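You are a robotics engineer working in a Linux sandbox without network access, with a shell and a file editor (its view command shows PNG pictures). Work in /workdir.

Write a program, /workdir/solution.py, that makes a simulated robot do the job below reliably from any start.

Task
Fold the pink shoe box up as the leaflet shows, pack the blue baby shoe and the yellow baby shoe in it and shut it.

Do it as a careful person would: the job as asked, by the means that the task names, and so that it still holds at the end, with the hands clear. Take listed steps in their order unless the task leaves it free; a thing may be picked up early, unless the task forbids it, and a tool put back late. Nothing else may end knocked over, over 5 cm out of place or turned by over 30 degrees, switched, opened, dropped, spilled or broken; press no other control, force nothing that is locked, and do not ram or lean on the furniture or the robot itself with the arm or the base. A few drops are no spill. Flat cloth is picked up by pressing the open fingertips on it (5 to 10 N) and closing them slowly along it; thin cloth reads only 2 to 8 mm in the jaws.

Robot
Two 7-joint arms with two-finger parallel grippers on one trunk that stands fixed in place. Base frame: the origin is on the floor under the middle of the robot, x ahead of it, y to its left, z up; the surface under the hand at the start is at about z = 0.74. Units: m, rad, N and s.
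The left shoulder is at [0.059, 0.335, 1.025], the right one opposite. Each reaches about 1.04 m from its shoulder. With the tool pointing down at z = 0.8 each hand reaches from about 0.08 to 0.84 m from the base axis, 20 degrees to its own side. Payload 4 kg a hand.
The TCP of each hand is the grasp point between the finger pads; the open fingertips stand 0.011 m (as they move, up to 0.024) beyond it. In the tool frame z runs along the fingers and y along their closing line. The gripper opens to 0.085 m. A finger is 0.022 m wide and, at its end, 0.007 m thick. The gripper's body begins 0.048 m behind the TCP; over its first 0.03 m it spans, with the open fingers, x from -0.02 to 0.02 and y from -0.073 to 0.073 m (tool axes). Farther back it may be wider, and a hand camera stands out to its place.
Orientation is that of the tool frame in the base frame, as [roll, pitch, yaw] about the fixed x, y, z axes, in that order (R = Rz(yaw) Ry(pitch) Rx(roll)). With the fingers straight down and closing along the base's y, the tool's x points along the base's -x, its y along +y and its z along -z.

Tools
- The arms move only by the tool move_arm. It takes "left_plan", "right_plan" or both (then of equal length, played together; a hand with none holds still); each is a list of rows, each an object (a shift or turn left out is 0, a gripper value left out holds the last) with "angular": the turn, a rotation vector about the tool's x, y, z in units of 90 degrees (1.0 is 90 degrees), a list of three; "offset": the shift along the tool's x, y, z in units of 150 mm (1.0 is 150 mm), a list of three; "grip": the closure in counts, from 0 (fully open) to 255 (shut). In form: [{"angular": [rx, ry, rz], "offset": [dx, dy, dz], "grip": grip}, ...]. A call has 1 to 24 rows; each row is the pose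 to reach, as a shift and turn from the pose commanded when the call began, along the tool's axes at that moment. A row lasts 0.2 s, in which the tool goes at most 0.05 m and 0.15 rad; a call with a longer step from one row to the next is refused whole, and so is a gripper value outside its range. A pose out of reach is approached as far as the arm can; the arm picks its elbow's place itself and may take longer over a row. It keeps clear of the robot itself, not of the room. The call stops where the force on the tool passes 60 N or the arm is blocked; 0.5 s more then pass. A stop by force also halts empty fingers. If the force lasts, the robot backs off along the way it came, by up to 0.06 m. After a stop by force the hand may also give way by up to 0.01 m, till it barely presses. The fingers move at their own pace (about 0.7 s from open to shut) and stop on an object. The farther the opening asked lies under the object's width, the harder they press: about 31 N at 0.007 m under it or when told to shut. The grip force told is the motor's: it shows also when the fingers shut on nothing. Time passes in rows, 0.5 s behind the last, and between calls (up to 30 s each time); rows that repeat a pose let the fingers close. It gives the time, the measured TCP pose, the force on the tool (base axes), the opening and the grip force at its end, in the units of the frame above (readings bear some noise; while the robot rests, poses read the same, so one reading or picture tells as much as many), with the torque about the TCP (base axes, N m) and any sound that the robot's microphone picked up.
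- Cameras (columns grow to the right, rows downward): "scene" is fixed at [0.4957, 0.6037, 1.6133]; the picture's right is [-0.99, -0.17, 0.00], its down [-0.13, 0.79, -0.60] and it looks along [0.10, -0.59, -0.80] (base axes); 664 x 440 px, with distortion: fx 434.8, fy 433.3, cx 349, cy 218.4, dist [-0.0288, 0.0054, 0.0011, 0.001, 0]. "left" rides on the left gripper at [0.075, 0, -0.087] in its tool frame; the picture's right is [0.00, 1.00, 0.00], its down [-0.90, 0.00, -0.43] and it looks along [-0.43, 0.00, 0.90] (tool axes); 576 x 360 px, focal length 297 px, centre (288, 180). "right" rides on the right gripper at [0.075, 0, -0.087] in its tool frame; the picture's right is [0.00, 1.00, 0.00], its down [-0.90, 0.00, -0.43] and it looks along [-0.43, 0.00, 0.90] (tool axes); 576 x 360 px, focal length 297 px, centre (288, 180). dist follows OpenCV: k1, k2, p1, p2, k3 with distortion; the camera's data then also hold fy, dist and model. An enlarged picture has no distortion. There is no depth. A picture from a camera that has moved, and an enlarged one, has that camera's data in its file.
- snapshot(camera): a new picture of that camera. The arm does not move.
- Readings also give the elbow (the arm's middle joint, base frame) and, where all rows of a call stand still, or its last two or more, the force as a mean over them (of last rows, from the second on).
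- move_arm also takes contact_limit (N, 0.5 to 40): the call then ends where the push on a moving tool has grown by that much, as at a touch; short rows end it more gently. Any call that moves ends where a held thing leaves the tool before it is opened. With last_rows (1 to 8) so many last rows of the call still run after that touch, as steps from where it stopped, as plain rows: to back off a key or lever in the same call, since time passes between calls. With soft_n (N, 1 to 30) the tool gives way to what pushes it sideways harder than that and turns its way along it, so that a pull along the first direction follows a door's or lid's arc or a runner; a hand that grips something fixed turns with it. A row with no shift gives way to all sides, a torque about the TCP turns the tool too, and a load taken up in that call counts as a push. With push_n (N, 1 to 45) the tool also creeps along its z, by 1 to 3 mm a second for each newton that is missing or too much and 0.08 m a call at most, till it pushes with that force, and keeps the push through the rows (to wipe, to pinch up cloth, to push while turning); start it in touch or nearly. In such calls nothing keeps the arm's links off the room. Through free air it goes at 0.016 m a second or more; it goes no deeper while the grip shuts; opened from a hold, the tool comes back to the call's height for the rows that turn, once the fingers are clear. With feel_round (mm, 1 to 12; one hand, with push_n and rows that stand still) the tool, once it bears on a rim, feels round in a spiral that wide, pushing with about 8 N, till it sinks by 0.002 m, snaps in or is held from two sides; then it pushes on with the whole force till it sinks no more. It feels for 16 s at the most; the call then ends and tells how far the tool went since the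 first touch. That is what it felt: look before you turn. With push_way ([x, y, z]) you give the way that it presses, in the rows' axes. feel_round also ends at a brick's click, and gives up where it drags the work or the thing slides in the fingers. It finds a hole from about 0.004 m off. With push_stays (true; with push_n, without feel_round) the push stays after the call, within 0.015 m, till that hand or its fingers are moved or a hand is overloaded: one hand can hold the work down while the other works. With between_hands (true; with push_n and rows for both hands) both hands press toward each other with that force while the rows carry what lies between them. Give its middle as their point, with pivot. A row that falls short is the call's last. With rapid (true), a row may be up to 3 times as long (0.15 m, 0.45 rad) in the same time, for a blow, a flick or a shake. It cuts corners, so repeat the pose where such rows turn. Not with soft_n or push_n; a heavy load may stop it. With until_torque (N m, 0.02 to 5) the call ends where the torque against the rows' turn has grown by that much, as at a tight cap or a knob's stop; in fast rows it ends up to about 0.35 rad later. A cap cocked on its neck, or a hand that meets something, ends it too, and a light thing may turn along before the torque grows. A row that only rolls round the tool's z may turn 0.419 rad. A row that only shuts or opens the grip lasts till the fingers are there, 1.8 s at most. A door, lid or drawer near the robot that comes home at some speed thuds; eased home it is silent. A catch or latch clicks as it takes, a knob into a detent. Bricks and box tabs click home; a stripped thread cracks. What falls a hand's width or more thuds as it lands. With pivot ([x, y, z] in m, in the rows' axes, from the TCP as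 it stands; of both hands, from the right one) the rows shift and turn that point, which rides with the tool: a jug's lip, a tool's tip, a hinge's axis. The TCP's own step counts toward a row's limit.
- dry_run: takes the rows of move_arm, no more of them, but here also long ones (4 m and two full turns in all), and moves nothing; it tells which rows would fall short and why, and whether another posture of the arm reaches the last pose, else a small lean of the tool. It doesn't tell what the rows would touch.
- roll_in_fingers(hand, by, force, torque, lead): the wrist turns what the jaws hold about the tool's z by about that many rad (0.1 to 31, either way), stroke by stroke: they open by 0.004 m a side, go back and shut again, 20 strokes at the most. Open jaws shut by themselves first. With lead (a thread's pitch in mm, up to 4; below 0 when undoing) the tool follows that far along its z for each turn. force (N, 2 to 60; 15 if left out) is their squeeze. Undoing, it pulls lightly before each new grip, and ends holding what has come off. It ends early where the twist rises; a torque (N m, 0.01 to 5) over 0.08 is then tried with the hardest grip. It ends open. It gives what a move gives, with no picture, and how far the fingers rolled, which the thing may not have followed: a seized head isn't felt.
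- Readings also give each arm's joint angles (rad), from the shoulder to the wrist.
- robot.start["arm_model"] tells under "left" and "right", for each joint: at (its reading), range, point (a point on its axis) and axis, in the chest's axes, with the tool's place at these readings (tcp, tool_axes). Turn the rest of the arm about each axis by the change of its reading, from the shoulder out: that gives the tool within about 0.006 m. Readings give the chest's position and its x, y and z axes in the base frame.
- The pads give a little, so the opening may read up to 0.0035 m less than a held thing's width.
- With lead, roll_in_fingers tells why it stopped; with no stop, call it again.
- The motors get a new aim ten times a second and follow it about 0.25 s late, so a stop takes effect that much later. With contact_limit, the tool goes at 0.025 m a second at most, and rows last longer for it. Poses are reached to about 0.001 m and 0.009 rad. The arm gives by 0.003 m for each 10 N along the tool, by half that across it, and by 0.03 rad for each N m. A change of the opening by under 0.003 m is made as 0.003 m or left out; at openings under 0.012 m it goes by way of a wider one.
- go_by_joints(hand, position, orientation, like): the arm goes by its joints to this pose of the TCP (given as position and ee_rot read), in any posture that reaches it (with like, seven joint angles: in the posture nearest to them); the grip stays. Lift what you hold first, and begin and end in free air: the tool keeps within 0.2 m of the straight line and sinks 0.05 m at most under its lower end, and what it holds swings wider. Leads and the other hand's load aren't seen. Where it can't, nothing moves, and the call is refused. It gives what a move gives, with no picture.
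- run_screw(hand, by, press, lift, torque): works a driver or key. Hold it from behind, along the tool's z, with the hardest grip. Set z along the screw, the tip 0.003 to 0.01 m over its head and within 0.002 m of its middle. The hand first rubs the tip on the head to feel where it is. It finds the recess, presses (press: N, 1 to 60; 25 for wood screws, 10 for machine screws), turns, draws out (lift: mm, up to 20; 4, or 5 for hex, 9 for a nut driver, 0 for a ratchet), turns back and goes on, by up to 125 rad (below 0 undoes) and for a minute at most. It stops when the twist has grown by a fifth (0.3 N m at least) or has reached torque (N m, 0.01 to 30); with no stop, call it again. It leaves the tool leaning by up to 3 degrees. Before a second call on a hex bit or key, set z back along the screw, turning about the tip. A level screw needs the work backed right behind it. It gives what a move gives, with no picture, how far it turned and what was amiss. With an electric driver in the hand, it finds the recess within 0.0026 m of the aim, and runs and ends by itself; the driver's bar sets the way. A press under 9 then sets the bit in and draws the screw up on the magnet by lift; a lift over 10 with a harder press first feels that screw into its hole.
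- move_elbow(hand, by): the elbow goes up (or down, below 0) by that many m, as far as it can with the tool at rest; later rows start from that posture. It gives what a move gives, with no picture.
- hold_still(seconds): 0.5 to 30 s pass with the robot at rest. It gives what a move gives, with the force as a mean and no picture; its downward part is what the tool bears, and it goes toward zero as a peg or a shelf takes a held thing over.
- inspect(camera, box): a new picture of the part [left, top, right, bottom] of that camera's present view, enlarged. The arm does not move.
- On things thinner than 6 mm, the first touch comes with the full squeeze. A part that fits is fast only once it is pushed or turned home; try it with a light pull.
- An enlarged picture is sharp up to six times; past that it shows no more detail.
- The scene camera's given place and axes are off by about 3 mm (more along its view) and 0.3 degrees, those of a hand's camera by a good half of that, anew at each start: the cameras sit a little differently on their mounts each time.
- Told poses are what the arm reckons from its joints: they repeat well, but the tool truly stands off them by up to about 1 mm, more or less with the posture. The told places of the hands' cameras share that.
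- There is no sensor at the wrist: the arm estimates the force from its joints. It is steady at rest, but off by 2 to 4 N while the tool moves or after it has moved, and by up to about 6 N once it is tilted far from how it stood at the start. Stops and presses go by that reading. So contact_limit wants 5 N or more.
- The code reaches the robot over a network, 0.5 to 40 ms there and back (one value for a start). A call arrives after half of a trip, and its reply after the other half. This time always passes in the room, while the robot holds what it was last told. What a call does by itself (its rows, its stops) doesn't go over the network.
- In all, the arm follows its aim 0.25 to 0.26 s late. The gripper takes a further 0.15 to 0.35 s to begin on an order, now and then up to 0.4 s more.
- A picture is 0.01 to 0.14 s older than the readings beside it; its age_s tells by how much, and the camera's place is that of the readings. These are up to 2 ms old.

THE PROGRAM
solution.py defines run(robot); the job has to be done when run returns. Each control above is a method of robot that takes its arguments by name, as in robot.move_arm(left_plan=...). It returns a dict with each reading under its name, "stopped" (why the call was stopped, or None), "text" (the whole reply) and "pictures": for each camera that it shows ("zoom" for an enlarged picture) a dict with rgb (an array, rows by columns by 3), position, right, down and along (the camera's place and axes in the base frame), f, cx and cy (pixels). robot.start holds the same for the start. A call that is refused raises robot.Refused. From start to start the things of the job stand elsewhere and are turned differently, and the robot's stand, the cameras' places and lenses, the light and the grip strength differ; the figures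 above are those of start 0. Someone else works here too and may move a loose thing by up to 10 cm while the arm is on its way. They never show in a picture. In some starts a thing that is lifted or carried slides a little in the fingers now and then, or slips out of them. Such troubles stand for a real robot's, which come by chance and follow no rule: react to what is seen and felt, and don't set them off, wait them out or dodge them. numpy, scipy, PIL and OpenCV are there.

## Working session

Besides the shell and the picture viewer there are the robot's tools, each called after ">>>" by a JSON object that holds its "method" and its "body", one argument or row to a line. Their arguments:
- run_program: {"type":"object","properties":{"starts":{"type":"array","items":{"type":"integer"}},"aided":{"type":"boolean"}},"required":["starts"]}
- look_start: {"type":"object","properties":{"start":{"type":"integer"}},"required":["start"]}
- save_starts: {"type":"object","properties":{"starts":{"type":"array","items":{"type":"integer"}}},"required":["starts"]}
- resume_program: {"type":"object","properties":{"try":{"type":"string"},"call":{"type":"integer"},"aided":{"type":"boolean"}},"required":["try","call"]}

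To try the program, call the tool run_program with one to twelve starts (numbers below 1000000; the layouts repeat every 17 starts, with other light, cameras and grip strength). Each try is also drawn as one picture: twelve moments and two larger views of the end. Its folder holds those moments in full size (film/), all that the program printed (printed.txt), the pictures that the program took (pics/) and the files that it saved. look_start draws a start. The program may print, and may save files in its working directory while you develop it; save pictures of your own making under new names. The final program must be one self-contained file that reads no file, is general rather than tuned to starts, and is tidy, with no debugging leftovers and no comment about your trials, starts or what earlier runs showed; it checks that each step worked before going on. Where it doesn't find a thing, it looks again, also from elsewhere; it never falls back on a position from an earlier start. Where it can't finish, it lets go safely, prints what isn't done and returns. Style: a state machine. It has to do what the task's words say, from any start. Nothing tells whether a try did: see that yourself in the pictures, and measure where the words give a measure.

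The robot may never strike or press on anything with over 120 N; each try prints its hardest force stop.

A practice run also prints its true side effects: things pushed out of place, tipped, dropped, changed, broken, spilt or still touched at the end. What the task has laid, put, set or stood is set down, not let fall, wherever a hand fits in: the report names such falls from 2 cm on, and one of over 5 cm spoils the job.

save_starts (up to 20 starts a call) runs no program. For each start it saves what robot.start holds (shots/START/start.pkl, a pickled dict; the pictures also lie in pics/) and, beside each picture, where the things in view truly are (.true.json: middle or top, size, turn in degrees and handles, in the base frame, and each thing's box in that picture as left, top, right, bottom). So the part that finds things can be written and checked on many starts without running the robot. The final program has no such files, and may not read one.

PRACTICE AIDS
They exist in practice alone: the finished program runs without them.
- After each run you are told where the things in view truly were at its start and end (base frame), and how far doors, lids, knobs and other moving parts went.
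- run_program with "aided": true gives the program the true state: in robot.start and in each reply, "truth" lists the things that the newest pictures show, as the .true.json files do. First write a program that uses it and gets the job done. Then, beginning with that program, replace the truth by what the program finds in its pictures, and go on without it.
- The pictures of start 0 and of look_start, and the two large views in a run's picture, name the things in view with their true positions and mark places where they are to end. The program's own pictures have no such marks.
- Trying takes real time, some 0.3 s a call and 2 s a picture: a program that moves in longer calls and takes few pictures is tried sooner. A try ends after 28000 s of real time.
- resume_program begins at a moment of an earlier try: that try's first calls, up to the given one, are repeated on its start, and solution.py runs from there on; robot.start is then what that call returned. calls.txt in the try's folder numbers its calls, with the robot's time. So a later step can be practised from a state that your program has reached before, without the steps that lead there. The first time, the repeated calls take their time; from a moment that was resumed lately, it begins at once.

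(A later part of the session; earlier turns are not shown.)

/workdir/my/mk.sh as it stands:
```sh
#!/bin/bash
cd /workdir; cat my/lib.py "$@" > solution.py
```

```bash
cd /workdir && cat src/mk.sh && wc -l src/*.py && cat src/a_base.py
```

```text
#!/bin/bash
cd /workdir/src; cat a_base.py b_vision.py c_steps.py d_job.py "$@" > ../solution.py; python3 -m pyflakes ../solution.py 2>/dev/null; python3 -c "import ast;ast.parse(open('/workdir/solution.py').read())"
  216 src/a_base.py
  303 src/b_vision.py
  268 src/c_steps.py
  305 src/d_job.py
   20 src/dev_collect.py
   65 src/dev_lib.py
   15 src/dev_pack.py
   47 src/dev_wrap.py
    8 src/r1.py
   19 src/t1.py
 1266 total
"""Fold the pink shoe box, pack the two baby shoes in it and shut it.

Lengths are in mm and angles in degrees. The box frame has its origin on the
table under the middle of the box's floor: u runs toward the lid, v to the
left and w up. Paths are written for the left hand and mirrored for the right.

Card springs back, so each crease is bent well past the angle it is to keep.
"""
import re
from collections import Counter
from contextlib import suppress

import cv2
import numpy as np
from scipy.spatial.transform import Rotation

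HANDS = ('left', 'right')
SIGN = {'left': 1, 'right': -1}
OTHER = {'left': 'right', 'right': 'left'}
TABLE_Z = 740.0
FINGER = 10.6  # half the width of a finger
EASY_POSTURE = (-8, 31, -55, 94, 19, 75, 129)  # joint angles with the elbow up and out

# The blank: where its creases and edges lie while it is flat.
SKIN = 1.5  # half the thickness of the card
FLOOR_U, FLOOR_V, SIDE_U = 74.1, 96.5, 70.7
WALL, SIDE, RIDGE, INNER = 53.0, 53.5, 7.0, 50.6
LID, LID_V, WING, FLAP = 138.0, 91.8, 45.2, 44.5
FRONT_END = -(FLOOR_U + WALL + RIDGE + INNER)
LID_START = FLOOR_U + WALL
LID_END = LID_START + LID


class Trouble(Exception):
    """A step did not go as planned and has to be tried again."""


def sin(angle):
    return np.sin(np.radians(angle))


def cos(angle):
    return np.cos(np.radians(angle))


def rotation(vector):
    return Rotation.from_rotvec(np.radians(vector)).as_matrix()


def wrap(angle, start=-180, period=360):
    return (angle - start) % period + start


class Frame:
    """A place on the table with a direction."""

    def __init__(self, x, y, yaw):
        self.origin = np.array([x, y, TABLE_Z])
        self.yaw = yaw
        self.axes = rotation([0, 0, yaw])

    def to_base(self, points):
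        return np.asarray(points, float) @ self.axes.T + self.origin

    def to_local(self, points):
        return (np.asarray(points, float) - self.origin) @ self.axes

    def toward(self, other, share):
        x, y, _ = self.origin + share * (other.origin - self.origin)
        return Frame(x, y, self.yaw + share * (other.yaw - self.yaw))

    def distance(self, other):
        return np.linalg.norm(self.origin - other.origin)

    def pose(self, hand, tip, heading=180, lean=(0, 0), gap=0):
        """A hand's pose: fingertip x, y, z, heading, lean in x and y, gap.

        The heading is the side its camera is on, the lean the way its wrist
        is tipped, and the gap the opening of its fingers.
        """
        mirror = np.array([1, SIGN[hand], 1])
        lean_x, lean_y, _ = self.axes @ (mirror * [*lean, 0])
        heading = 180 + SIGN[hand] * (heading - 180) + self.yaw
        return np.array([*self.to_base(mirror * tip), heading, lean_x, lean_y, gap])

    def shifted(self, pose, shift):
        return pose + [*(self.axes @ shift), 0, 0, 0, 0]


# ------------------------------------------------------------------- the arms

def finger_reach(gap):
    """How far the fingertips stand beyond the TCP."""
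    return np.sqrt(57.15 ** 2 - (gap / 2 - 5) ** 2) - 32.93


def tool_frame(pose):
    axes = rotation([-pose[5], pose[4], 0]) @ rotation([0, 0, pose[3]]) @ np.diag([1, -1, -1])
    return pose[:3] - axes[:, 2] * finger_reach(pose[6]), axes


def raised(pose, height):
    return np.array([*pose[:2], max(pose[2], TABLE_Z + height), *pose[3:]])


class Arms:
    """Moves both hands through lists of poses and keeps their readings."""

    def __init__(self, robot):
        self.robot = robot
        self.reading = robot.start
        self.clicked = False
        self.aim = {}
        for hand in HANDS:
            self.aim[hand] = self.measured(hand, 180 + SIGN[hand] * 125, self.width(hand))

    def width(self, hand):
        return np.clip(self.reading[hand + '_grip_width'] * 1000, 0, 85)

    def measured(self, hand, near_heading, gap):
        axes = Rotation.from_euler('xyz', self.reading[hand + '_ee_rot']).as_matrix()
        tip = np.array(self.reading[hand + '_position']) * 1000 + axes[:, 2] * finger_reach(gap)
        up = -axes[:, 2]
        spread = max(np.hypot(up[0], up[1]), 1e-9)
        lean = up[:2] / spread * np.degrees(np.arctan2(spread, up[2]))
        side = rotation([-lean[1], lean[0], 0]).T @ axes[:, 0]
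        heading = wrap(np.degrees(np.arctan2(side[1], side[0])), near_heading - 180)
        return np.array([*tip, heading, *lean, gap])

    def actual(self, hand):
        return self.measured(hand, self.aim[hand][3], self.aim[hand][6])

    def give(self, hand):
        """How far the hand is pushed off the place it was sent to."""
        return (self.actual(hand) - self.aim[hand])[:3]

    def rows(self, paths, step, turn):
        """Cuts the paths into rows; the hands pass their n-th poses together."""
        rows = {hand: [] for hand in paths}
        here = {hand: self.aim[hand] for hand in paths}
        for index in range(max(map(len, paths.values()))):
            there = {hand: path[min(index, len(path) - 1)] for hand, path in paths.items()}
            count = 1
            for hand in paths:
                change = there[hand] - here[hand]
                tipping = np.hypot(change[4], change[5])
                count = max(count, (np.linalg.norm(change[:3]) + 0.42 * tipping) / step,
                            1.1 * np.hypot(change[3], tipping) / turn)
            count = int(np.ceil(count - 1e-6))
            for hand in paths:
                rows[hand] += list(np.linspace(here[hand], there[hand], count + 1)[1:])
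            here = there
        return rows

    def plan(self, hand, rows):
        start, start_axes = tool_frame(self.aim[hand])
        plan = []
        for pose in rows:
            place, axes = tool_frame(pose)
            turn = Rotation.from_matrix(start_axes.T @ axes).as_rotvec()
            plan.append({'offset': ((place - start) @ start_axes / 150).tolist(),
                         'angular': (turn / (np.pi / 2)).tolist(),
                         'grip': int(np.clip(round(255 - 3 * pose[6]), 0, 255))})
        return plan

    def move(self, paths, step=40, turn=8, touch=None, carrying=False):
        """Plays the paths at `step` mm and `turn` degrees a row at the most.

        With `touch` (N) it ends at a contact and then returns True.
        """
        rows = self.rows(paths, step, turn)
        while all(rows.values()):
            options = {hand + '_plan': self.plan(hand, part[:24]) for hand, part in rows.items()}
            if step > 48 or turn > 8.5:
                options['rapid'] = True
            if touch:
                options['contact_limit'] = touch
            self.note(self.robot.move_arm(**options))
            wanted = dict(self.aim)
            self.aim.update({hand: part[:24][-1] for hand, part in rows.items()})
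            stop, text = self.reading['stopped'], self.reading['text']
            if not stop and 'out of reach' not in text:
                rows = {hand: part[24:] for hand, part in rows.items()}
                continue
            self.aim = {hand: self.actual(hand) for hand in HANDS}
            if stop and 'left the tool' in stop and not carrying:
                done = int(re.search(r'stopped in row (\d+)', text).group(1)) - 1
                rest = {hand: rows[hand][done:] if hand in rows else [wanted[hand]] for hand in HANDS}
                rows = self.rows(rest, max(step, 20), turn)
            elif stop and touch and 'left the tool' not in stop:
                return True
            else:
                raise Trouble(stop or 'a pose is out of reach')
        return False

    def travel(self, goals, height):
        """Takes the hands over their goals, no lower than `height` on the way."""
        if any(self.aim[hand][2] < TABLE_Z + height - 5 for hand in goals):
            self.move({hand: [raised(self.aim[hand], height)] for hand in goals})
        self.move({hand: [raised(goal, height)] * 2 for hand, goal in goals.items()}, step=70, turn=20)

    def ease_elbow(self, hand):
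        """Turning a hand drags its elbow round; this takes it out of the other arm's way."""
        if abs(np.degrees(self.reading[hand + '_joint angles'][2]) - EASY_POSTURE[2]) > 20:
            place, axes = tool_frame(self.aim[hand])
            with suppress(self.robot.Refused):
                self.note(self.robot.go_by_joints(
                    hand=hand, position=(place / 1000).tolist(), like=np.radians(EASY_POSTURE).tolist(),
                    orientation=Rotation.from_matrix(axes).as_euler('xyz').tolist()))

    def wait(self, seconds):
        self.note(self.robot.hold_still(seconds=seconds))

    def note(self, reading):
        self.reading = reading
        self.clicked |= bool(re.search(r'heard:.*click', reading['text']))
```

```bash
cd /workdir && cat src/c_steps.py
```

```text
# ---------------------------------------------------------------- the folding

def back_and_up(angle):
    """The u, w direction of a front panel that is folded up by this angle."""
    return np.array([-cos(angle), sin(angle)])


def on_inner_wall(front, slope, along):
    """A point on the inner wall's outside; `slope` is the sum of the three folds."""
    ridge = min(front + 82, front + 0.85 * (slope - front))
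    return ([-FLOOR_U, SKIN] + WALL * back_and_up(front) + RIDGE * back_and_up(ridge)
            + (along - RIDGE) * back_and_up(slope) + SKIN * back_and_up(slope - 90))


def on_lid(back, slope, along, inward=0):
    """A u, w point beside the lid; `slope` is the sum of the two folds."""
    return np.array([FLOOR_U + WALL * cos(back) + along * cos(slope) - inward * sin(slope),
                     SKIN + WALL * sin(back) + along * sin(slope) + inward * cos(slope)])


class Folder:
    """The motions that work on the box, which stands at `box`."""

    def __init__(self, arms, box, confirm):
        self.arms = arms
        self.box = box
        self.confirm = confirm

    def approach(self, goals, height=100):
        """Hovers, makes sure that the box is still there, and goes down."""
        self.arms.travel(goals, height)
        self.confirm()
        self.arms.move({hand: [goal] for hand, goal in goals.items()})

    def hold_and_approach(self, hand, goal, spot, heading=180, lean=(0, 10), depth=9):
        """Brings a hand to its goal; the other one pins the card to the table."""
        holder = OTHER[hand]
        self.approach({hand: goal, holder: self.box.pose(holder, (*spot, 12), heading, lean)})
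        held = self.box.pose(holder, (*spot, -depth), heading, lean)
        self.arms.move({holder: [held]}, step=7)
        if not depth - 3 < self.arms.give(holder)[2] < depth + 8:
            raise Trouble('the holding hand is not on the card')
        return held

    def slide_to(self, goal, standing, height):
        """Slides the card to the goal between both hands; `standing` names the sides that are up."""
        def beside(frame, hand, out, w=-0.3):
            edge, lean = (FLOOR_V + SKIN, 14) if hand in standing else (FLOOR_V + SIDE, 0)
            tip = (0, edge + FINGER * cos(lean) + out + max(w, 0) * sin(lean), w)
            return frame.pose(hand, tip, 270, (0, lean), 70)

        start = self.box
        count = int(max(abs(goal.yaw - start.yaw) / 3, start.distance(goal) / 15)) + 1
        way = [start.toward(goal, share) for share in np.linspace(0, 1, count + 1)]
        self.approach({hand: beside(start, hand, 12, 15) for hand in HANDS}, height)
        self.arms.move({hand: [beside(start, hand, out) for out in (12, -4, -4)] for hand in HANDS}, step=6)
        self.arms.move({hand: [beside(frame, hand, -4) for frame in way]
                        + [beside(goal, hand, out) for out in (-4, -1, 5)]
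                        + [beside(goal, hand, 5, 20)] for hand in HANDS})

    def fold_over(self, hand, u, hinge, width, top, spot):
        """Prises a panel up by its edge, gets under it and lays it over to `top`."""
        def edge(out, w, lean):
            tip = (u, hinge + out + FINGER * cos(lean), w - FINGER * sin(lean))
            return self.box.pose(hand, tip, 270, (0, lean))

        def arc(angle, radius, under, lean):
            return edge(radius * cos(angle) + under * sin(angle),
                        SKIN + radius * sin(angle) - under * cos(angle), lean)

        radius = width - 9
        self.hold_and_approach(hand, edge(width + 8, 10, 0), spot)
        prise = [arc(angle, radius, max(-0.2, 1.8 - angle / 5), 0) for angle in range(5, 61, 5)]
        self.arms.move({hand: [edge(width + 8, -0.5, 0), edge(radius, -0.5, 0)] + prise}, step=6)
        self.arms.move({hand: [arc(55, width + 4.5, 4, 0), edge(width + 6, 25, 12), edge(width + 6, 10.5, 25),
                               edge(width - 8, 10.5, 25), arc(40, radius, SKIN, 35)]}, step=12)
        over = [arc(angle, radius, SKIN, min(35, 73.5 - 0.35 * angle))
                for angle in [*range(50, top - 5, 12), top]]
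        self.arms.move({hand: over}, step=12)
        self.arms.wait(5)
        self.arms.move({hand: over[-2:3:-2] + [arc(75, radius, 6, 35)]}, step=25)

    def fold_side(self, hand):
        self.fold_over(hand, -25, FLOOR_V, SIDE, 153, (30, 35))

    def fold_wing(self, hand):
        self.fold_over(hand, 218, LID_V, WING, 165, (158, 40))

    def fold_ears(self, hand, ears):
        """Swings ears in, each lying loosely between the jaws.

        `ears` lists their ends of the side (-1 front, 1 back) and angles.
        """
        def around(end, angle, gap, w=21.5, push=0):
            tip = (end * (SIDE_U + 45 * cos(angle)), FLOOR_V + 0.4 - 45 * sin(angle) - push, w)
            return self.box.pose(hand, tip, 270 + end * (90 - angle), (0, 1), gap)

        for number, (end, angle) in enumerate(ears):
            start = around(end, angle + 4, 44)
            if number == 0:
                self.hold_and_approach(hand, raised(start, 75), (240, 65), 180, (8, 12), 5)
            else:
                self.arms.travel({hand: start}, 75)
            self.arms.move({hand: [start]})
            swing = [around(end, a, 7) for a in [angle + 6] * 4 + [*np.linspace(angle + 12, 150, 11), 150]]
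            self.arms.move({hand: swing}, step=50, turn=20)
            self.arms.wait(3.5)
            back = [around(end, a, 7, push=push) for a, push in ((135, 0), (120, 1), (105, 2), (92, 2), (92, 2))]
            self.arms.move({hand: back + [around(end, 90, 24, push=2)] * 4 + [around(end, 90, 24, 76)]},
                           step=50, turn=20)

    def roll_front(self, hand, v=32):
        """Raises the front wall and rolls its inner wall over the ears and down."""
        def face(point):
            return self.box.pose(hand, (point[0] - FINGER, v, point[1]))

        def hook(front, bend, lead, overlap):
            edge = on_inner_wall(front, front + bend, RIDGE + INNER)
            return face(edge - lead * back_and_up(front) + [1, -overlap])

        def carry(front, bend):
            return face(on_inner_wall(front, front + bend, 45) - 2 * back_and_up(front) + [1, 0])

        def straddle(point, gap):
            return self.box.pose(hand, (point[0] - gap / 2, v, point[1]), 270, gap=gap)

        def tuck(front, slope, outer_finger):
            point = ([-FLOOR_U, SKIN] + WALL * back_and_up(front) + RIDGE * back_and_up(front + 70)
                     + 37 * back_and_up(slope) + back_and_up(slope + 90))
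            return straddle(point, point[0] - outer_finger)

        move, holder = self.arms.move, OTHER[hand]
        held = self.hold_and_approach(hand, face((FRONT_END - 10, 10)), (26, 27), 360, (28, 0), 11)
        braced = self.box.shifted(held, [-6, 0, 0])
        move({hand: [face((FRONT_END + ahead, -0.3)) for ahead in (-10, 0, 6)],
              holder: [held, held, braced]}, step=5)
        move({hand: [face(on_inner_wall(0, bend, 55) + [lead - 2.5, -0.5])
                     for bend, lead in ((8, 7), (16, 9), (24, 10), (32, 10), (40, 9))]}, step=4)
        move({hand: [face((FRONT_END - 5, 28)), face((FRONT_END - 6, 0.5))], holder: [held]}, step=10)
        move({hand: [face((FRONT_END + 8, 0.5)), hook(5, 18, 7, 8), hook(10, 28, 6, 8), hook(16, 40, 5, 8)],
              holder: [braced]}, step=5)
        move({hand: [hook(22, 54, 4, 9), hook(26, 64, 4, 12)], holder: [braced, held]}, step=5)
        move({hand: [carry(*folds) for folds in ((32, 76), (40, 85), (50, 91), (60, 95), (70, 98), (80, 100))]},
             step=6)
        top = on_inner_wall(80, 180, 45) - [0, 2.5]
        move({hand: [straddle(top, 0)]})
        move({hand: [straddle(top, gap) for gap in np.linspace(8, top[0] + 104, 8)]}, step=5)
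        move({hand: [tuck(80, 188, -104), tuck(80, 198, -102), tuck(80, 208, -96)]}, step=5)
        move({hand: [tuck(82, 215, -84), tuck(85, 225, -80), tuck(87, 235, -78)]}, step=5)
        move({hand: [tuck(88, 245, -77), tuck(89, 255, -76)]}, step=5)
        move({hand: [straddle((-69, 19), 0)] * 5}, step=6)

    def lock_front(self, hand, v=35):
        """Pinches the doubled wall and presses on its ridge till the tabs click."""
        def pinch(gap, lean=20):
            return self.box.pose(hand, (-70, v, 21), 270, (0, lean), gap)

        def press(w, v=62):
            return self.box.pose(presser, (-69, v, w), 450, (0, 28))

        move, presser = self.arms.move, OTHER[hand]
        move({hand: [pinch(12, 0)] * 2,
              presser: [self.box.pose(presser, tip, 360, (28, 0)) for tip in ((35, 27, 30), (60, 40, 90))]})
        move({hand: [pinch(12)],
              presser: [self.box.pose(presser, (20, 110, 100), 450, (10, 28)), press(100, 110), press(72)]},
             step=60, turn=18)
        for attempt in range(4):
            move({hand: [pinch(0)] * 4})
            if attempt % 2:
                move({hand: [pinch(15)] * 4})
            move({presser: [press(64), press(54), press(54)]}, step=5)
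            if attempt % 2:
                move({hand: [pinch(0)] * 4})
            move({hand: [pinch(15)] * 4})
            move({presser: [press(44)] * 8}, step=3)
            move({presser: [press(70)]}, step=10)
            if self.arms.clicked:
                break
        move({hand: [pinch(30)] * 3 + [self.box.shifted(pinch(30), [0, 20 * SIGN[hand], 80])],
              presser: [press(80, 70)] * 3 + [press(120, 110)]}, step=20)

    def crease_flap(self, hand, top=104):
        """Bends the flap just so far that it stays springy and can hold the lid."""
        def edge(out, w, v):
            return self.box.pose(hand, (LID_END + out + FINGER, v, w), 180, (0, 6))

        def arc(angle, radius, under, v):
            return edge(radius * cos(angle) + under * sin(angle),
                        SKIN + radius * sin(angle) - under * cos(angle), v)

        def hook(angle):
            return edge(FLAP * cos(angle) + SKIN * sin(angle) - 2, FLAP * sin(angle) - 10.5, 60)

        move, holder, radius = self.arms.move, OTHER[hand], FLAP - 9
        held = self.hold_and_approach(hand, edge(FLAP + 8, 10, 30), (139, -15), 180, (-15, 8), 7)
        prise = [arc(angle, radius, max(-0.2, 1.8 - angle / 5), 30) for angle in range(5, 61, 5)]
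        move({hand: [edge(out, -0.3, 30) for out in (FLAP + 8, FLAP, radius)] + prise,
              holder: [held, held, self.box.shifted(held, [6, 0, 0])]}, step=6)
        move({hand: [arc(55, FLAP + 4.5, 4, 30), edge(FLAP + 6, 25, 30), edge(FLAP + 6, 8, 60), edge(FLAP - 4, 8, 60)]
              + [hook(angle) for angle in (35, 50, 65, 80)] + [arc(top, 33, SKIN, 60)], holder: [held]}, step=10)
        self.arms.wait(1)
        move({hand: [hook(70), hook(45), edge(38, 60, 60)]}, step=25)

    def raise_back(self, hand, start, top=84, lean=17):
        """Lifts the lid by a wing, which stands the back wall up."""
        def on_wing(back, gap, away=0):
            u, w = on_lid(back, back, 80 + away * sin(lean), 18 + away * cos(lean))
            return self.box.pose(hand, (u, LID_V - SKIN - 0.06 * away, w), 180, (lean - back, -4), gap)

        move = self.arms.move
        self.hold_and_approach(hand, on_wing(start, 36, 45), (-30, 30), 180, (-6, 8))
        move({hand: [on_wing(start, 36)] + [on_wing(start, 0)] * 5}, step=15)
        move({hand: [on_wing(back, 0) for back in np.linspace(start, top, 13)]}, step=25)
        self.arms.wait(4)
        move({hand: [on_wing(back, 0) for back in np.linspace(top, 44, 5)]
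              + [on_wing(44, 36)] * 4 + [on_wing(44, 36, 50)]}, step=25)

    def shut_lid(self, hand, start, height, gap=84, v=38):
        """One hand swings the lid over; the other stops the box and tucks the flap in."""
        def across(lean):
            return np.array([cos(lean), -sin(lean)])

        def finger(point, lean, spin=0):
            half = gap / 2 + 3
            u, w = point + half * sin(spin) * across(lean)
            return self.box.pose(hand, (u, v - half * cos(spin), w), 180 + spin, (lean, 0), gap)

        def behind(back, overlap, lean, clear=-1):
            corner = on_lid(back, back, LID, -SKIN)
            return finger(corner + (FINGER + clear) * across(lean) + overlap * across(lean + 90), lean)

        def push(slope, along, lean, spin=0):
            thickness = FINGER * cos(spin) + 3.5 * sin(spin)
            return finger(on_lid(90, slope, along, -SKIN) + thickness * across(lean), lean, spin)

        def clamp(ajar):
            return finger([FLOOR_U + SKIN, 42] - (gap + 3) * across(ajar + 8), ajar + 8, 90)

        def front(u, w, lean):
            return self.box.pose(helper, (u - FINGER * cos(lean), 0, w - FINGER * sin(lean)), 180, (-lean, 0), 76)

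        def on_flap(ajar, bend, push_in=0):
            slope = 180 - ajar + bend
            point = on_lid(90, 180 - ajar, LID) + 26 * across(-slope) + SKIN * across(90 - slope)
            return front(*(point + push_in * across(ajar - 15)), 15)

        move, helper, wall = self.arms.move, OTHER[hand], -FLOOR_U - SKIN
        self.approach({helper: front(wall - 14, 40, 35), hand: behind(start, 22, -5, 24)}, height)
        move({helper: [front(wall, 40, 35)], hand: [behind(start, 22, 0, 14)]}, step=10)
        move({hand: [behind(*way) for way in np.linspace((start, 22, 0), (70, 15, 14), 5)]}, step=15)
        move({hand: [behind(80, 17, 18), push(92, 116, 22), push(98, 104, 26), push(104, 92, 30),
                     push(110, 84, 32), push(118, 82, 34)]}, step=15)
        move({hand: [push(118 + k, 82, 34, 15 * k) for k in range(1, 7)]}, step=25)
        move({hand: [push(134, 82, 34, 90), push(144, 82, 34, 90), clamp(26)]}, step=15)
        move({helper: [front(-112, 50, 35), front(-118, 100, 25), front(-105, 135, 15)]}, step=25)
        move({helper: [on_flap(26, bend, 0.15 * max(0, bend - 60))
                       for bend in (20, 40, 55, 65, 75, 85, 95, 102, 108)]}, step=8)
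        move({hand: [clamp(ajar) for ajar in (22, 18, 14)],
              helper: [on_flap(ajar, 108, 7) for ajar in (23, 19, 15)]}, step=6)
        move({helper: [on_flap(15, 108, -8), front(-115, 70, 15)]}, step=10)
        move({hand: [clamp(8), clamp(4)]}, step=5)
        if self.arms.give(hand)[2] > 3.5:
            raise Trouble('the flap is not inside the front wall')
        move({hand: [clamp(0), clamp(-4)]}, step=5)
        self.arms.wait(8)
        move({hand: [self.box.shifted(clamp(-4), shift) for shift in ([3, 0, 9], [8, 0, 40])]}, step=6)
```

```bash
cd /workdir && cat src/d_job.py
```

```text
# ------------------------------------------------------------------ the shoes

LANE = 38  # each shoe lies this far from the middle of the box
CARRY = 80  # height of the fingertips at which a shoe clears the walls
SWEPT = ((-188, 310, 98), (-131, 131, 150), (134, 259, 137), (-55, 55, 190))  # u from, u to, v
WORKED_ON = SWEPT + ((100, 260, 180),)


def room(shoe, start, bench):
    """How far a shoe is from all that the card and the fingers pass over."""
    def gap(frame, areas):
        u, v, _ = frame.to_local(shoe.spine()).T
        return min(np.hypot(u - np.clip(u, low, high), np.maximum(abs(v) - half, 0)).min()
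                   for low, high, half in areas)

    way = [start.toward(bench, share) for share in np.linspace(0, 1, 9)]
    return min(gap(bench, WORKED_ON), *(gap(frame, SWEPT) for frame in way)) - 25


def lane_of(shoe, box, slack=0):
    """The side of the box (1 left, -1 right) in which a shoe lies well, or 0."""
    u, v, _ = box.to_local(shoe.spine()).T
    side = np.sign(v[1])
    return side * np.all((abs(u - 3) < 43 + slack) & (abs(side * v - 45) < 21 + slack))


def carry_shoe(arms, hand, shoe, goal, floor, look_closer, height):
    """Picks a shoe up by its waist and sets it down at the goal, `floor` over the table."""
    def over(place, w, gap):
        heading = 180 + SIGN[hand] * wrap(SIGN[hand] * place.yaw, -25, 180)
        return np.array([*place.origin[:2], TABLE_Z + w, heading, 0, 0, gap])

    arms.travel({hand: over(shoe, 120, 76)}, height)
    arms.move({hand: [over(shoe, 120, 76)] * 2})
    shoe = look_closer()
    arms.move({hand: [over(shoe, 62, 76)] * 2})
    if arms.move({hand: [over(shoe, 11, 76)]}, step=7, touch=12):
        raise Trouble('a finger met something beside the shoe')
    arms.move({hand: [over(shoe, 9, 50)] + [over(shoe, 9, 0)] * 5}, step=20)
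    width = arms.width(hand)
    if not 22 < width < 56:
        raise Trouble('the shoe is not in the jaws')
    grip = width - 10
    arms.move({hand: [over(shoe, 9, grip), over(shoe, CARRY, grip), over(goal, CARRY, grip)]},
              step=35, turn=12, carrying=True)
    arms.move({hand: [over(goal, floor + 9, grip)]}, step=7, touch=10, carrying=True)
    if arms.actual(hand)[2] > TABLE_Z + floor + 28:
        arms.move({hand: [over(goal, CARRY, grip), over(shoe, CARRY, grip)]}, step=35, turn=12, carrying=True)
        arms.move({hand: [over(shoe, 9, grip)]}, step=7, touch=10, carrying=True)
    released = np.array([*arms.aim[hand][:6], width + 9])
    arms.move({hand: [released] * 4 + [raised(released, 70)]}, step=25)


# ---------------------------------------------------------- the state machine

STATES = ('find', 'clear', 'square', 'calibrate', 'left side', 'right side', 'left ears', 'right ears',
          'front', 'left wing', 'right wing', 'flap', 'back', 'blue shoe', 'yellow shoe', 'lid')
COLOURS = ('blue', 'yellow')
TRIES = 5
BENCH_X = 387  # here the box's floor is on the table and the flap is within reach
LOOKOUTS = ((470, 190), (410, 320), (530, 130), (520, 320))

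# For each folding state, where its creases have to come to rest: least, usual, most.
RESTS = {'front': {'front': (82, 90, 100), 'ridge': (60, 86, 120), 'inner': (60, 94, 120)},
         'flap': {'flap': (36, 51, 90)},
         'back': {'back': (26, 36, 90), 'lid': (-20, 0, 60)},
         'lid': {'back': (82, 89, 100), 'lid': (86, 93, 110)}}
for side in HANDS:
    ears = f'{side} front ear', f'{side} back ear'
    RESTS[f'{side} side'] = {f'{side} side': (78, 85, 105), **dict.fromkeys(ears, (-60, -12, 100))}
    RESTS[f'{side} ears'] = dict.fromkeys(ears, (70, 84, 105))
    RESTS[f'{side} wing'] = {f'{side} wing': (87, 94, 125)}


class Job:
    """Acts in one state, looks at the outcome, and goes to the first state that is not done."""

    def __init__(self, robot):
        self.robot = robot
        self.arms = Arms(robot)
        self.mounts = {camera: np.zeros(6) for camera in (*HANDS, 'scene')}
        self.views = []
        self.box = Box(Frame(470, 0, 0))
        self.box_seen = False
        self.bench = None
        self.shoes = {}
        self.done = set()
        self.tries = Counter()

    def run(self):
        state = 'find'
        while state and self.tries[state] < TRIES + 3 * (state in ('find', 'square')):
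            self.tries[state] += 1
            for step in (self.act, self.check):
                try:
                    step(state)
                except (Trouble, self.robot.Refused) as trouble:
                    print(f'{state}: {trouble}')
                    self.let_go()
            state = next((state for state in STATES if not self.is_done(state)), None)
        if state:
            print('Not done:', ', '.join(STATES[STATES.index(state):]))
        else:
            print('The box is folded, packed and shut.')

    def is_done(self, state):
        if state == 'find':
            return self.box_seen and len(self.shoes) == len(COLOURS)
        if 'lid' in self.done:
            return True
        if state == 'clear':
            return not self.shoes_in_the_way()
        if state == 'square':
            return self.on_bench()
        if state.endswith('shoe'):
            return self.packed(state.split()[0])
        return state in self.done

    def act(self, state):
        *which, action = state.split()
        getattr(self, 'do_' + action)(*which)

    def check(self, state):
        """Measures the box; a folding state is done if its creases rest where they should."""
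        if state == 'find':
            return
        rests = RESTS.get(state, {})
        self.box = self.box.folded({crease: usual for crease, (_, usual, _) in rests.items()})
        self.box_seen = False
        self.view_from(self.box.frame, (115 if state.endswith(('wing', 'flap')) else 10, 130, 215), 180, (10, 0))
        self.locate(HANDS, rests)
        at_rest = all(least < self.box.folds[crease] < most for crease, (least, _, most) in rests.items())
        if rests and self.box_seen and at_rest and (state != 'front' or self.arms.clicked):
            self.done.add(state)

    # Looking

    def look(self, cameras):
        return [View(camera, self.robot.snapshot(camera=camera)['pictures'][camera], self.mounts[camera])
                for camera in cameras]

    def headroom(self):
        """A height at which the fingertips pass over the box."""
        return 245 if self.tries['lid'] else max(120, self.box.corners()[:, 2].max() - TABLE_Z + 35)

    def view_from(self, frame, tip, heading, lean):
        goals = {hand: frame.pose(hand, tip, heading, lean) for hand in HANDS}
        self.arms.travel(goals, self.headroom())
        if heading == 180:
            for hand in HANDS:
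                self.arms.ease_elbow(hand)

    def locate(self, cameras, creases=()):
        """Takes pictures and finds the box, the angles of these creases, and the shoes."""
        self.views = self.look(cameras)
        close, box = self.views[:2], self.box
        for search in (False, True):
            box = fit_box(close, search_box(self.views, box) if search else box)
            for crease in 2 * list(creases):
                box = find_fold(close, box, crease)
            box = fit_box(close, box)
            self.box_seen = max(view.misfit(box) for view in close) < 0.03 and agreement(close, box) > 20000
            if self.box_seen:
                self.box = box
                break
        for colour in COLOURS:
            found = list(filter(None, (find_shoe(view, colour) for view in self.views)))
            if found:
                self.shoes[colour] = min(found, key=lambda shoe: shoe.doubt)

    def confirm(self):
        if max(view.misfit(self.box) for view in self.look(HANDS)) > 0.09:
            raise Trouble('the box has been moved')

    # What has to hold

    def worker(self):
        return 'left' if self.bench.origin[1] >= 0 else 'right'

    def on_bench(self):
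        u, v, _ = self.bench.to_local(self.box.frame.origin)
        return bool(self.tries['square']) and -7 < u < 15 and abs(v) < 22 and abs(self.box.frame.yaw) < 5

    def shoes_in_the_way(self):
        if 'back' in self.done:
            return []
        start = self.box.frame
        return [colour for colour, shoe in self.shoes.items()
                if room(shoe, start, start if self.on_bench() else self.bench) < 5]

    def packed(self, colour):
        slack = 0 if self.tries[colour + ' shoe'] < 3 else 12
        return bool(self.tries['lid'] or lane_of(self.shoes[colour], self.box.frame, slack))

    # The states

    def folder(self):
        return Folder(self.arms, self.box.frame, self.confirm)

    def do_find(self):
        x, y = LOOKOUTS[(self.tries['find'] - 1) % len(LOOKOUTS)]
        self.view_from(Frame(x, 0, 0), (0, y, 300), 180, (15, 0))
        self.locate((*HANDS, 'scene'), self.box.folds)
        if self.bench is None and self.is_done('find'):
            def merit(bench):
                least = min(room(shoe, self.box.frame, bench) for shoe in self.shoes.values())
                return min(least, 25) - 0.1 * abs(bench.origin[1])

            self.bench = max((Frame(BENCH_X, y, 0) for y in range(-30, 31, 5)), key=merit)

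    def do_clear(self):
        colour = self.shoes_in_the_way()[0]
        shoe = self.shoes[colour]

        def is_free(spot):
            points = spot.to_base([(u, v, 0) for u in range(-60, 61, 20) for v in range(-60, 61, 20)])
            bare = np.max([sample(np.float32(view.table), view.project(points)) for view in self.views], 0) > 0.5
            own = np.linalg.norm(points[:, None] - shoe.spine(), axis=2).min(1) < 45
            return room(spot, self.box.frame, self.bench) > 22 and (bare | own).mean() > 0.95

        side = np.sign(shoe.origin[1] - self.box.frame.origin[1])
        spots = [Shoe(x, side * y, 0) for x in range(370, 541, 20) for y in range(190, 421, 10)]
        spot = next(filter(is_free, sorted(spots, key=shoe.distance)), None)
        if spot is None:
            self.shoes.pop(colour)
            raise Trouble('no free place in view for the shoe')
        self.move_shoe(colour, spot, 0)

    def do_square(self):
        self.folder().slide_to(self.bench, [hand for hand in HANDS if f'{hand} side' in self.done], self.headroom())

    def do_calibrate(self):
        """Views of the flat blank from two directions tell how the cameras sit on the hands."""
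        views = self.views[:2]
        self.view_from(self.box.frame, (60, 130, 190), 270, (0, 25))
        views += self.look(HANDS)
        box = fit_box(views, self.box, calibrate=True)
        if max(view.misfit(box) for view in views) > 0.03:
            raise Trouble('the box has been moved')
        self.mounts.update({view.camera: view.mount for view in views})
        self.done.add('calibrate')

    def do_side(self, hand):
        self.folder().fold_side(hand)

    def do_ears(self, hand):
        ears = [(end, self.box.folds[f'{hand} {name} ear']) for end, name in ((-1, 'front'), (1, 'back'))]
        self.folder().fold_ears(hand, [(end, angle) for end, angle in ears if angle < 76])

    def do_front(self):
        self.arms.clicked = False
        self.folder().roll_front(self.worker())
        self.folder().lock_front(self.worker())
        self.box = self.box.folded({f'{hand} {part}': 90 for hand in HANDS for part in ('side', 'front ear')})

    def do_wing(self, hand):
        self.folder().fold_wing(hand)

    def do_flap(self):
        self.folder().crease_flap(self.worker())

    def do_back(self):
        self.folder().raise_back(self.worker(), max(0, self.box.folds.get('back', 0)))

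    def do_shoe(self, colour):
        frame = self.box.frame
        taken = sum(lane_of(shoe, frame, 12) for other, shoe in self.shoes.items() if other != colour)
        side = -taken or np.sign(frame.to_local(self.shoes[colour].origin)[1])
        self.move_shoe(colour, Frame(*frame.to_base([3, side * LANE, 0])[:2], frame.yaw), 2 * SKIN)

    def do_lid(self):
        u, w = on_lid(self.box.folds['back'], self.box.folds['back'] + self.box.folds['lid'], LID)
        start = min(np.degrees(np.arctan2(w, u - FLOOR_U)) - 3, 68)
        self.folder().shut_lid(self.worker(), start, 185 if self.tries['lid'] == 1 else 245)
        self.box = self.box.folded({'flap': 86, 'left back ear': 90, 'right back ear': 90})

    def move_shoe(self, colour, goal, floor):
        shoe = self.shoes.pop(colour)
        hand = 'left' if shoe.origin[1] + goal.origin[1] > 2 * self.box.frame.origin[1] else 'right'

        def look_closer():
            view, = self.look([hand])
            seen = find_shoe(view, colour)
            if seen is None or seen.distance(shoe) > 30 or view.misfit(self.box) > 0.15:
                raise Trouble('the shoe or the box has been moved')
            return seen

        carry_shoe(self.arms, hand, shoe, goal, floor, look_closer, self.headroom())

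    def let_go(self):
        """Opens fingers that pinch something and lifts both hands off the work."""
        opened_up = {}
        for hand in HANDS:
            pose, width = self.arms.actual(hand), self.arms.width(hand)
            opened_up[hand] = np.array([*pose[:6], min(width + 10, 85) if width > 1.5 else 0])
        try:
            self.arms.move({hand: [pose] * 4 + [raised(pose, 110)] for hand, pose in opened_up.items()}, step=15)
        except (Trouble, self.robot.Refused) as trouble:
            print(f'letting go: {trouble}')


def run(robot):
    Job(robot).run()
```

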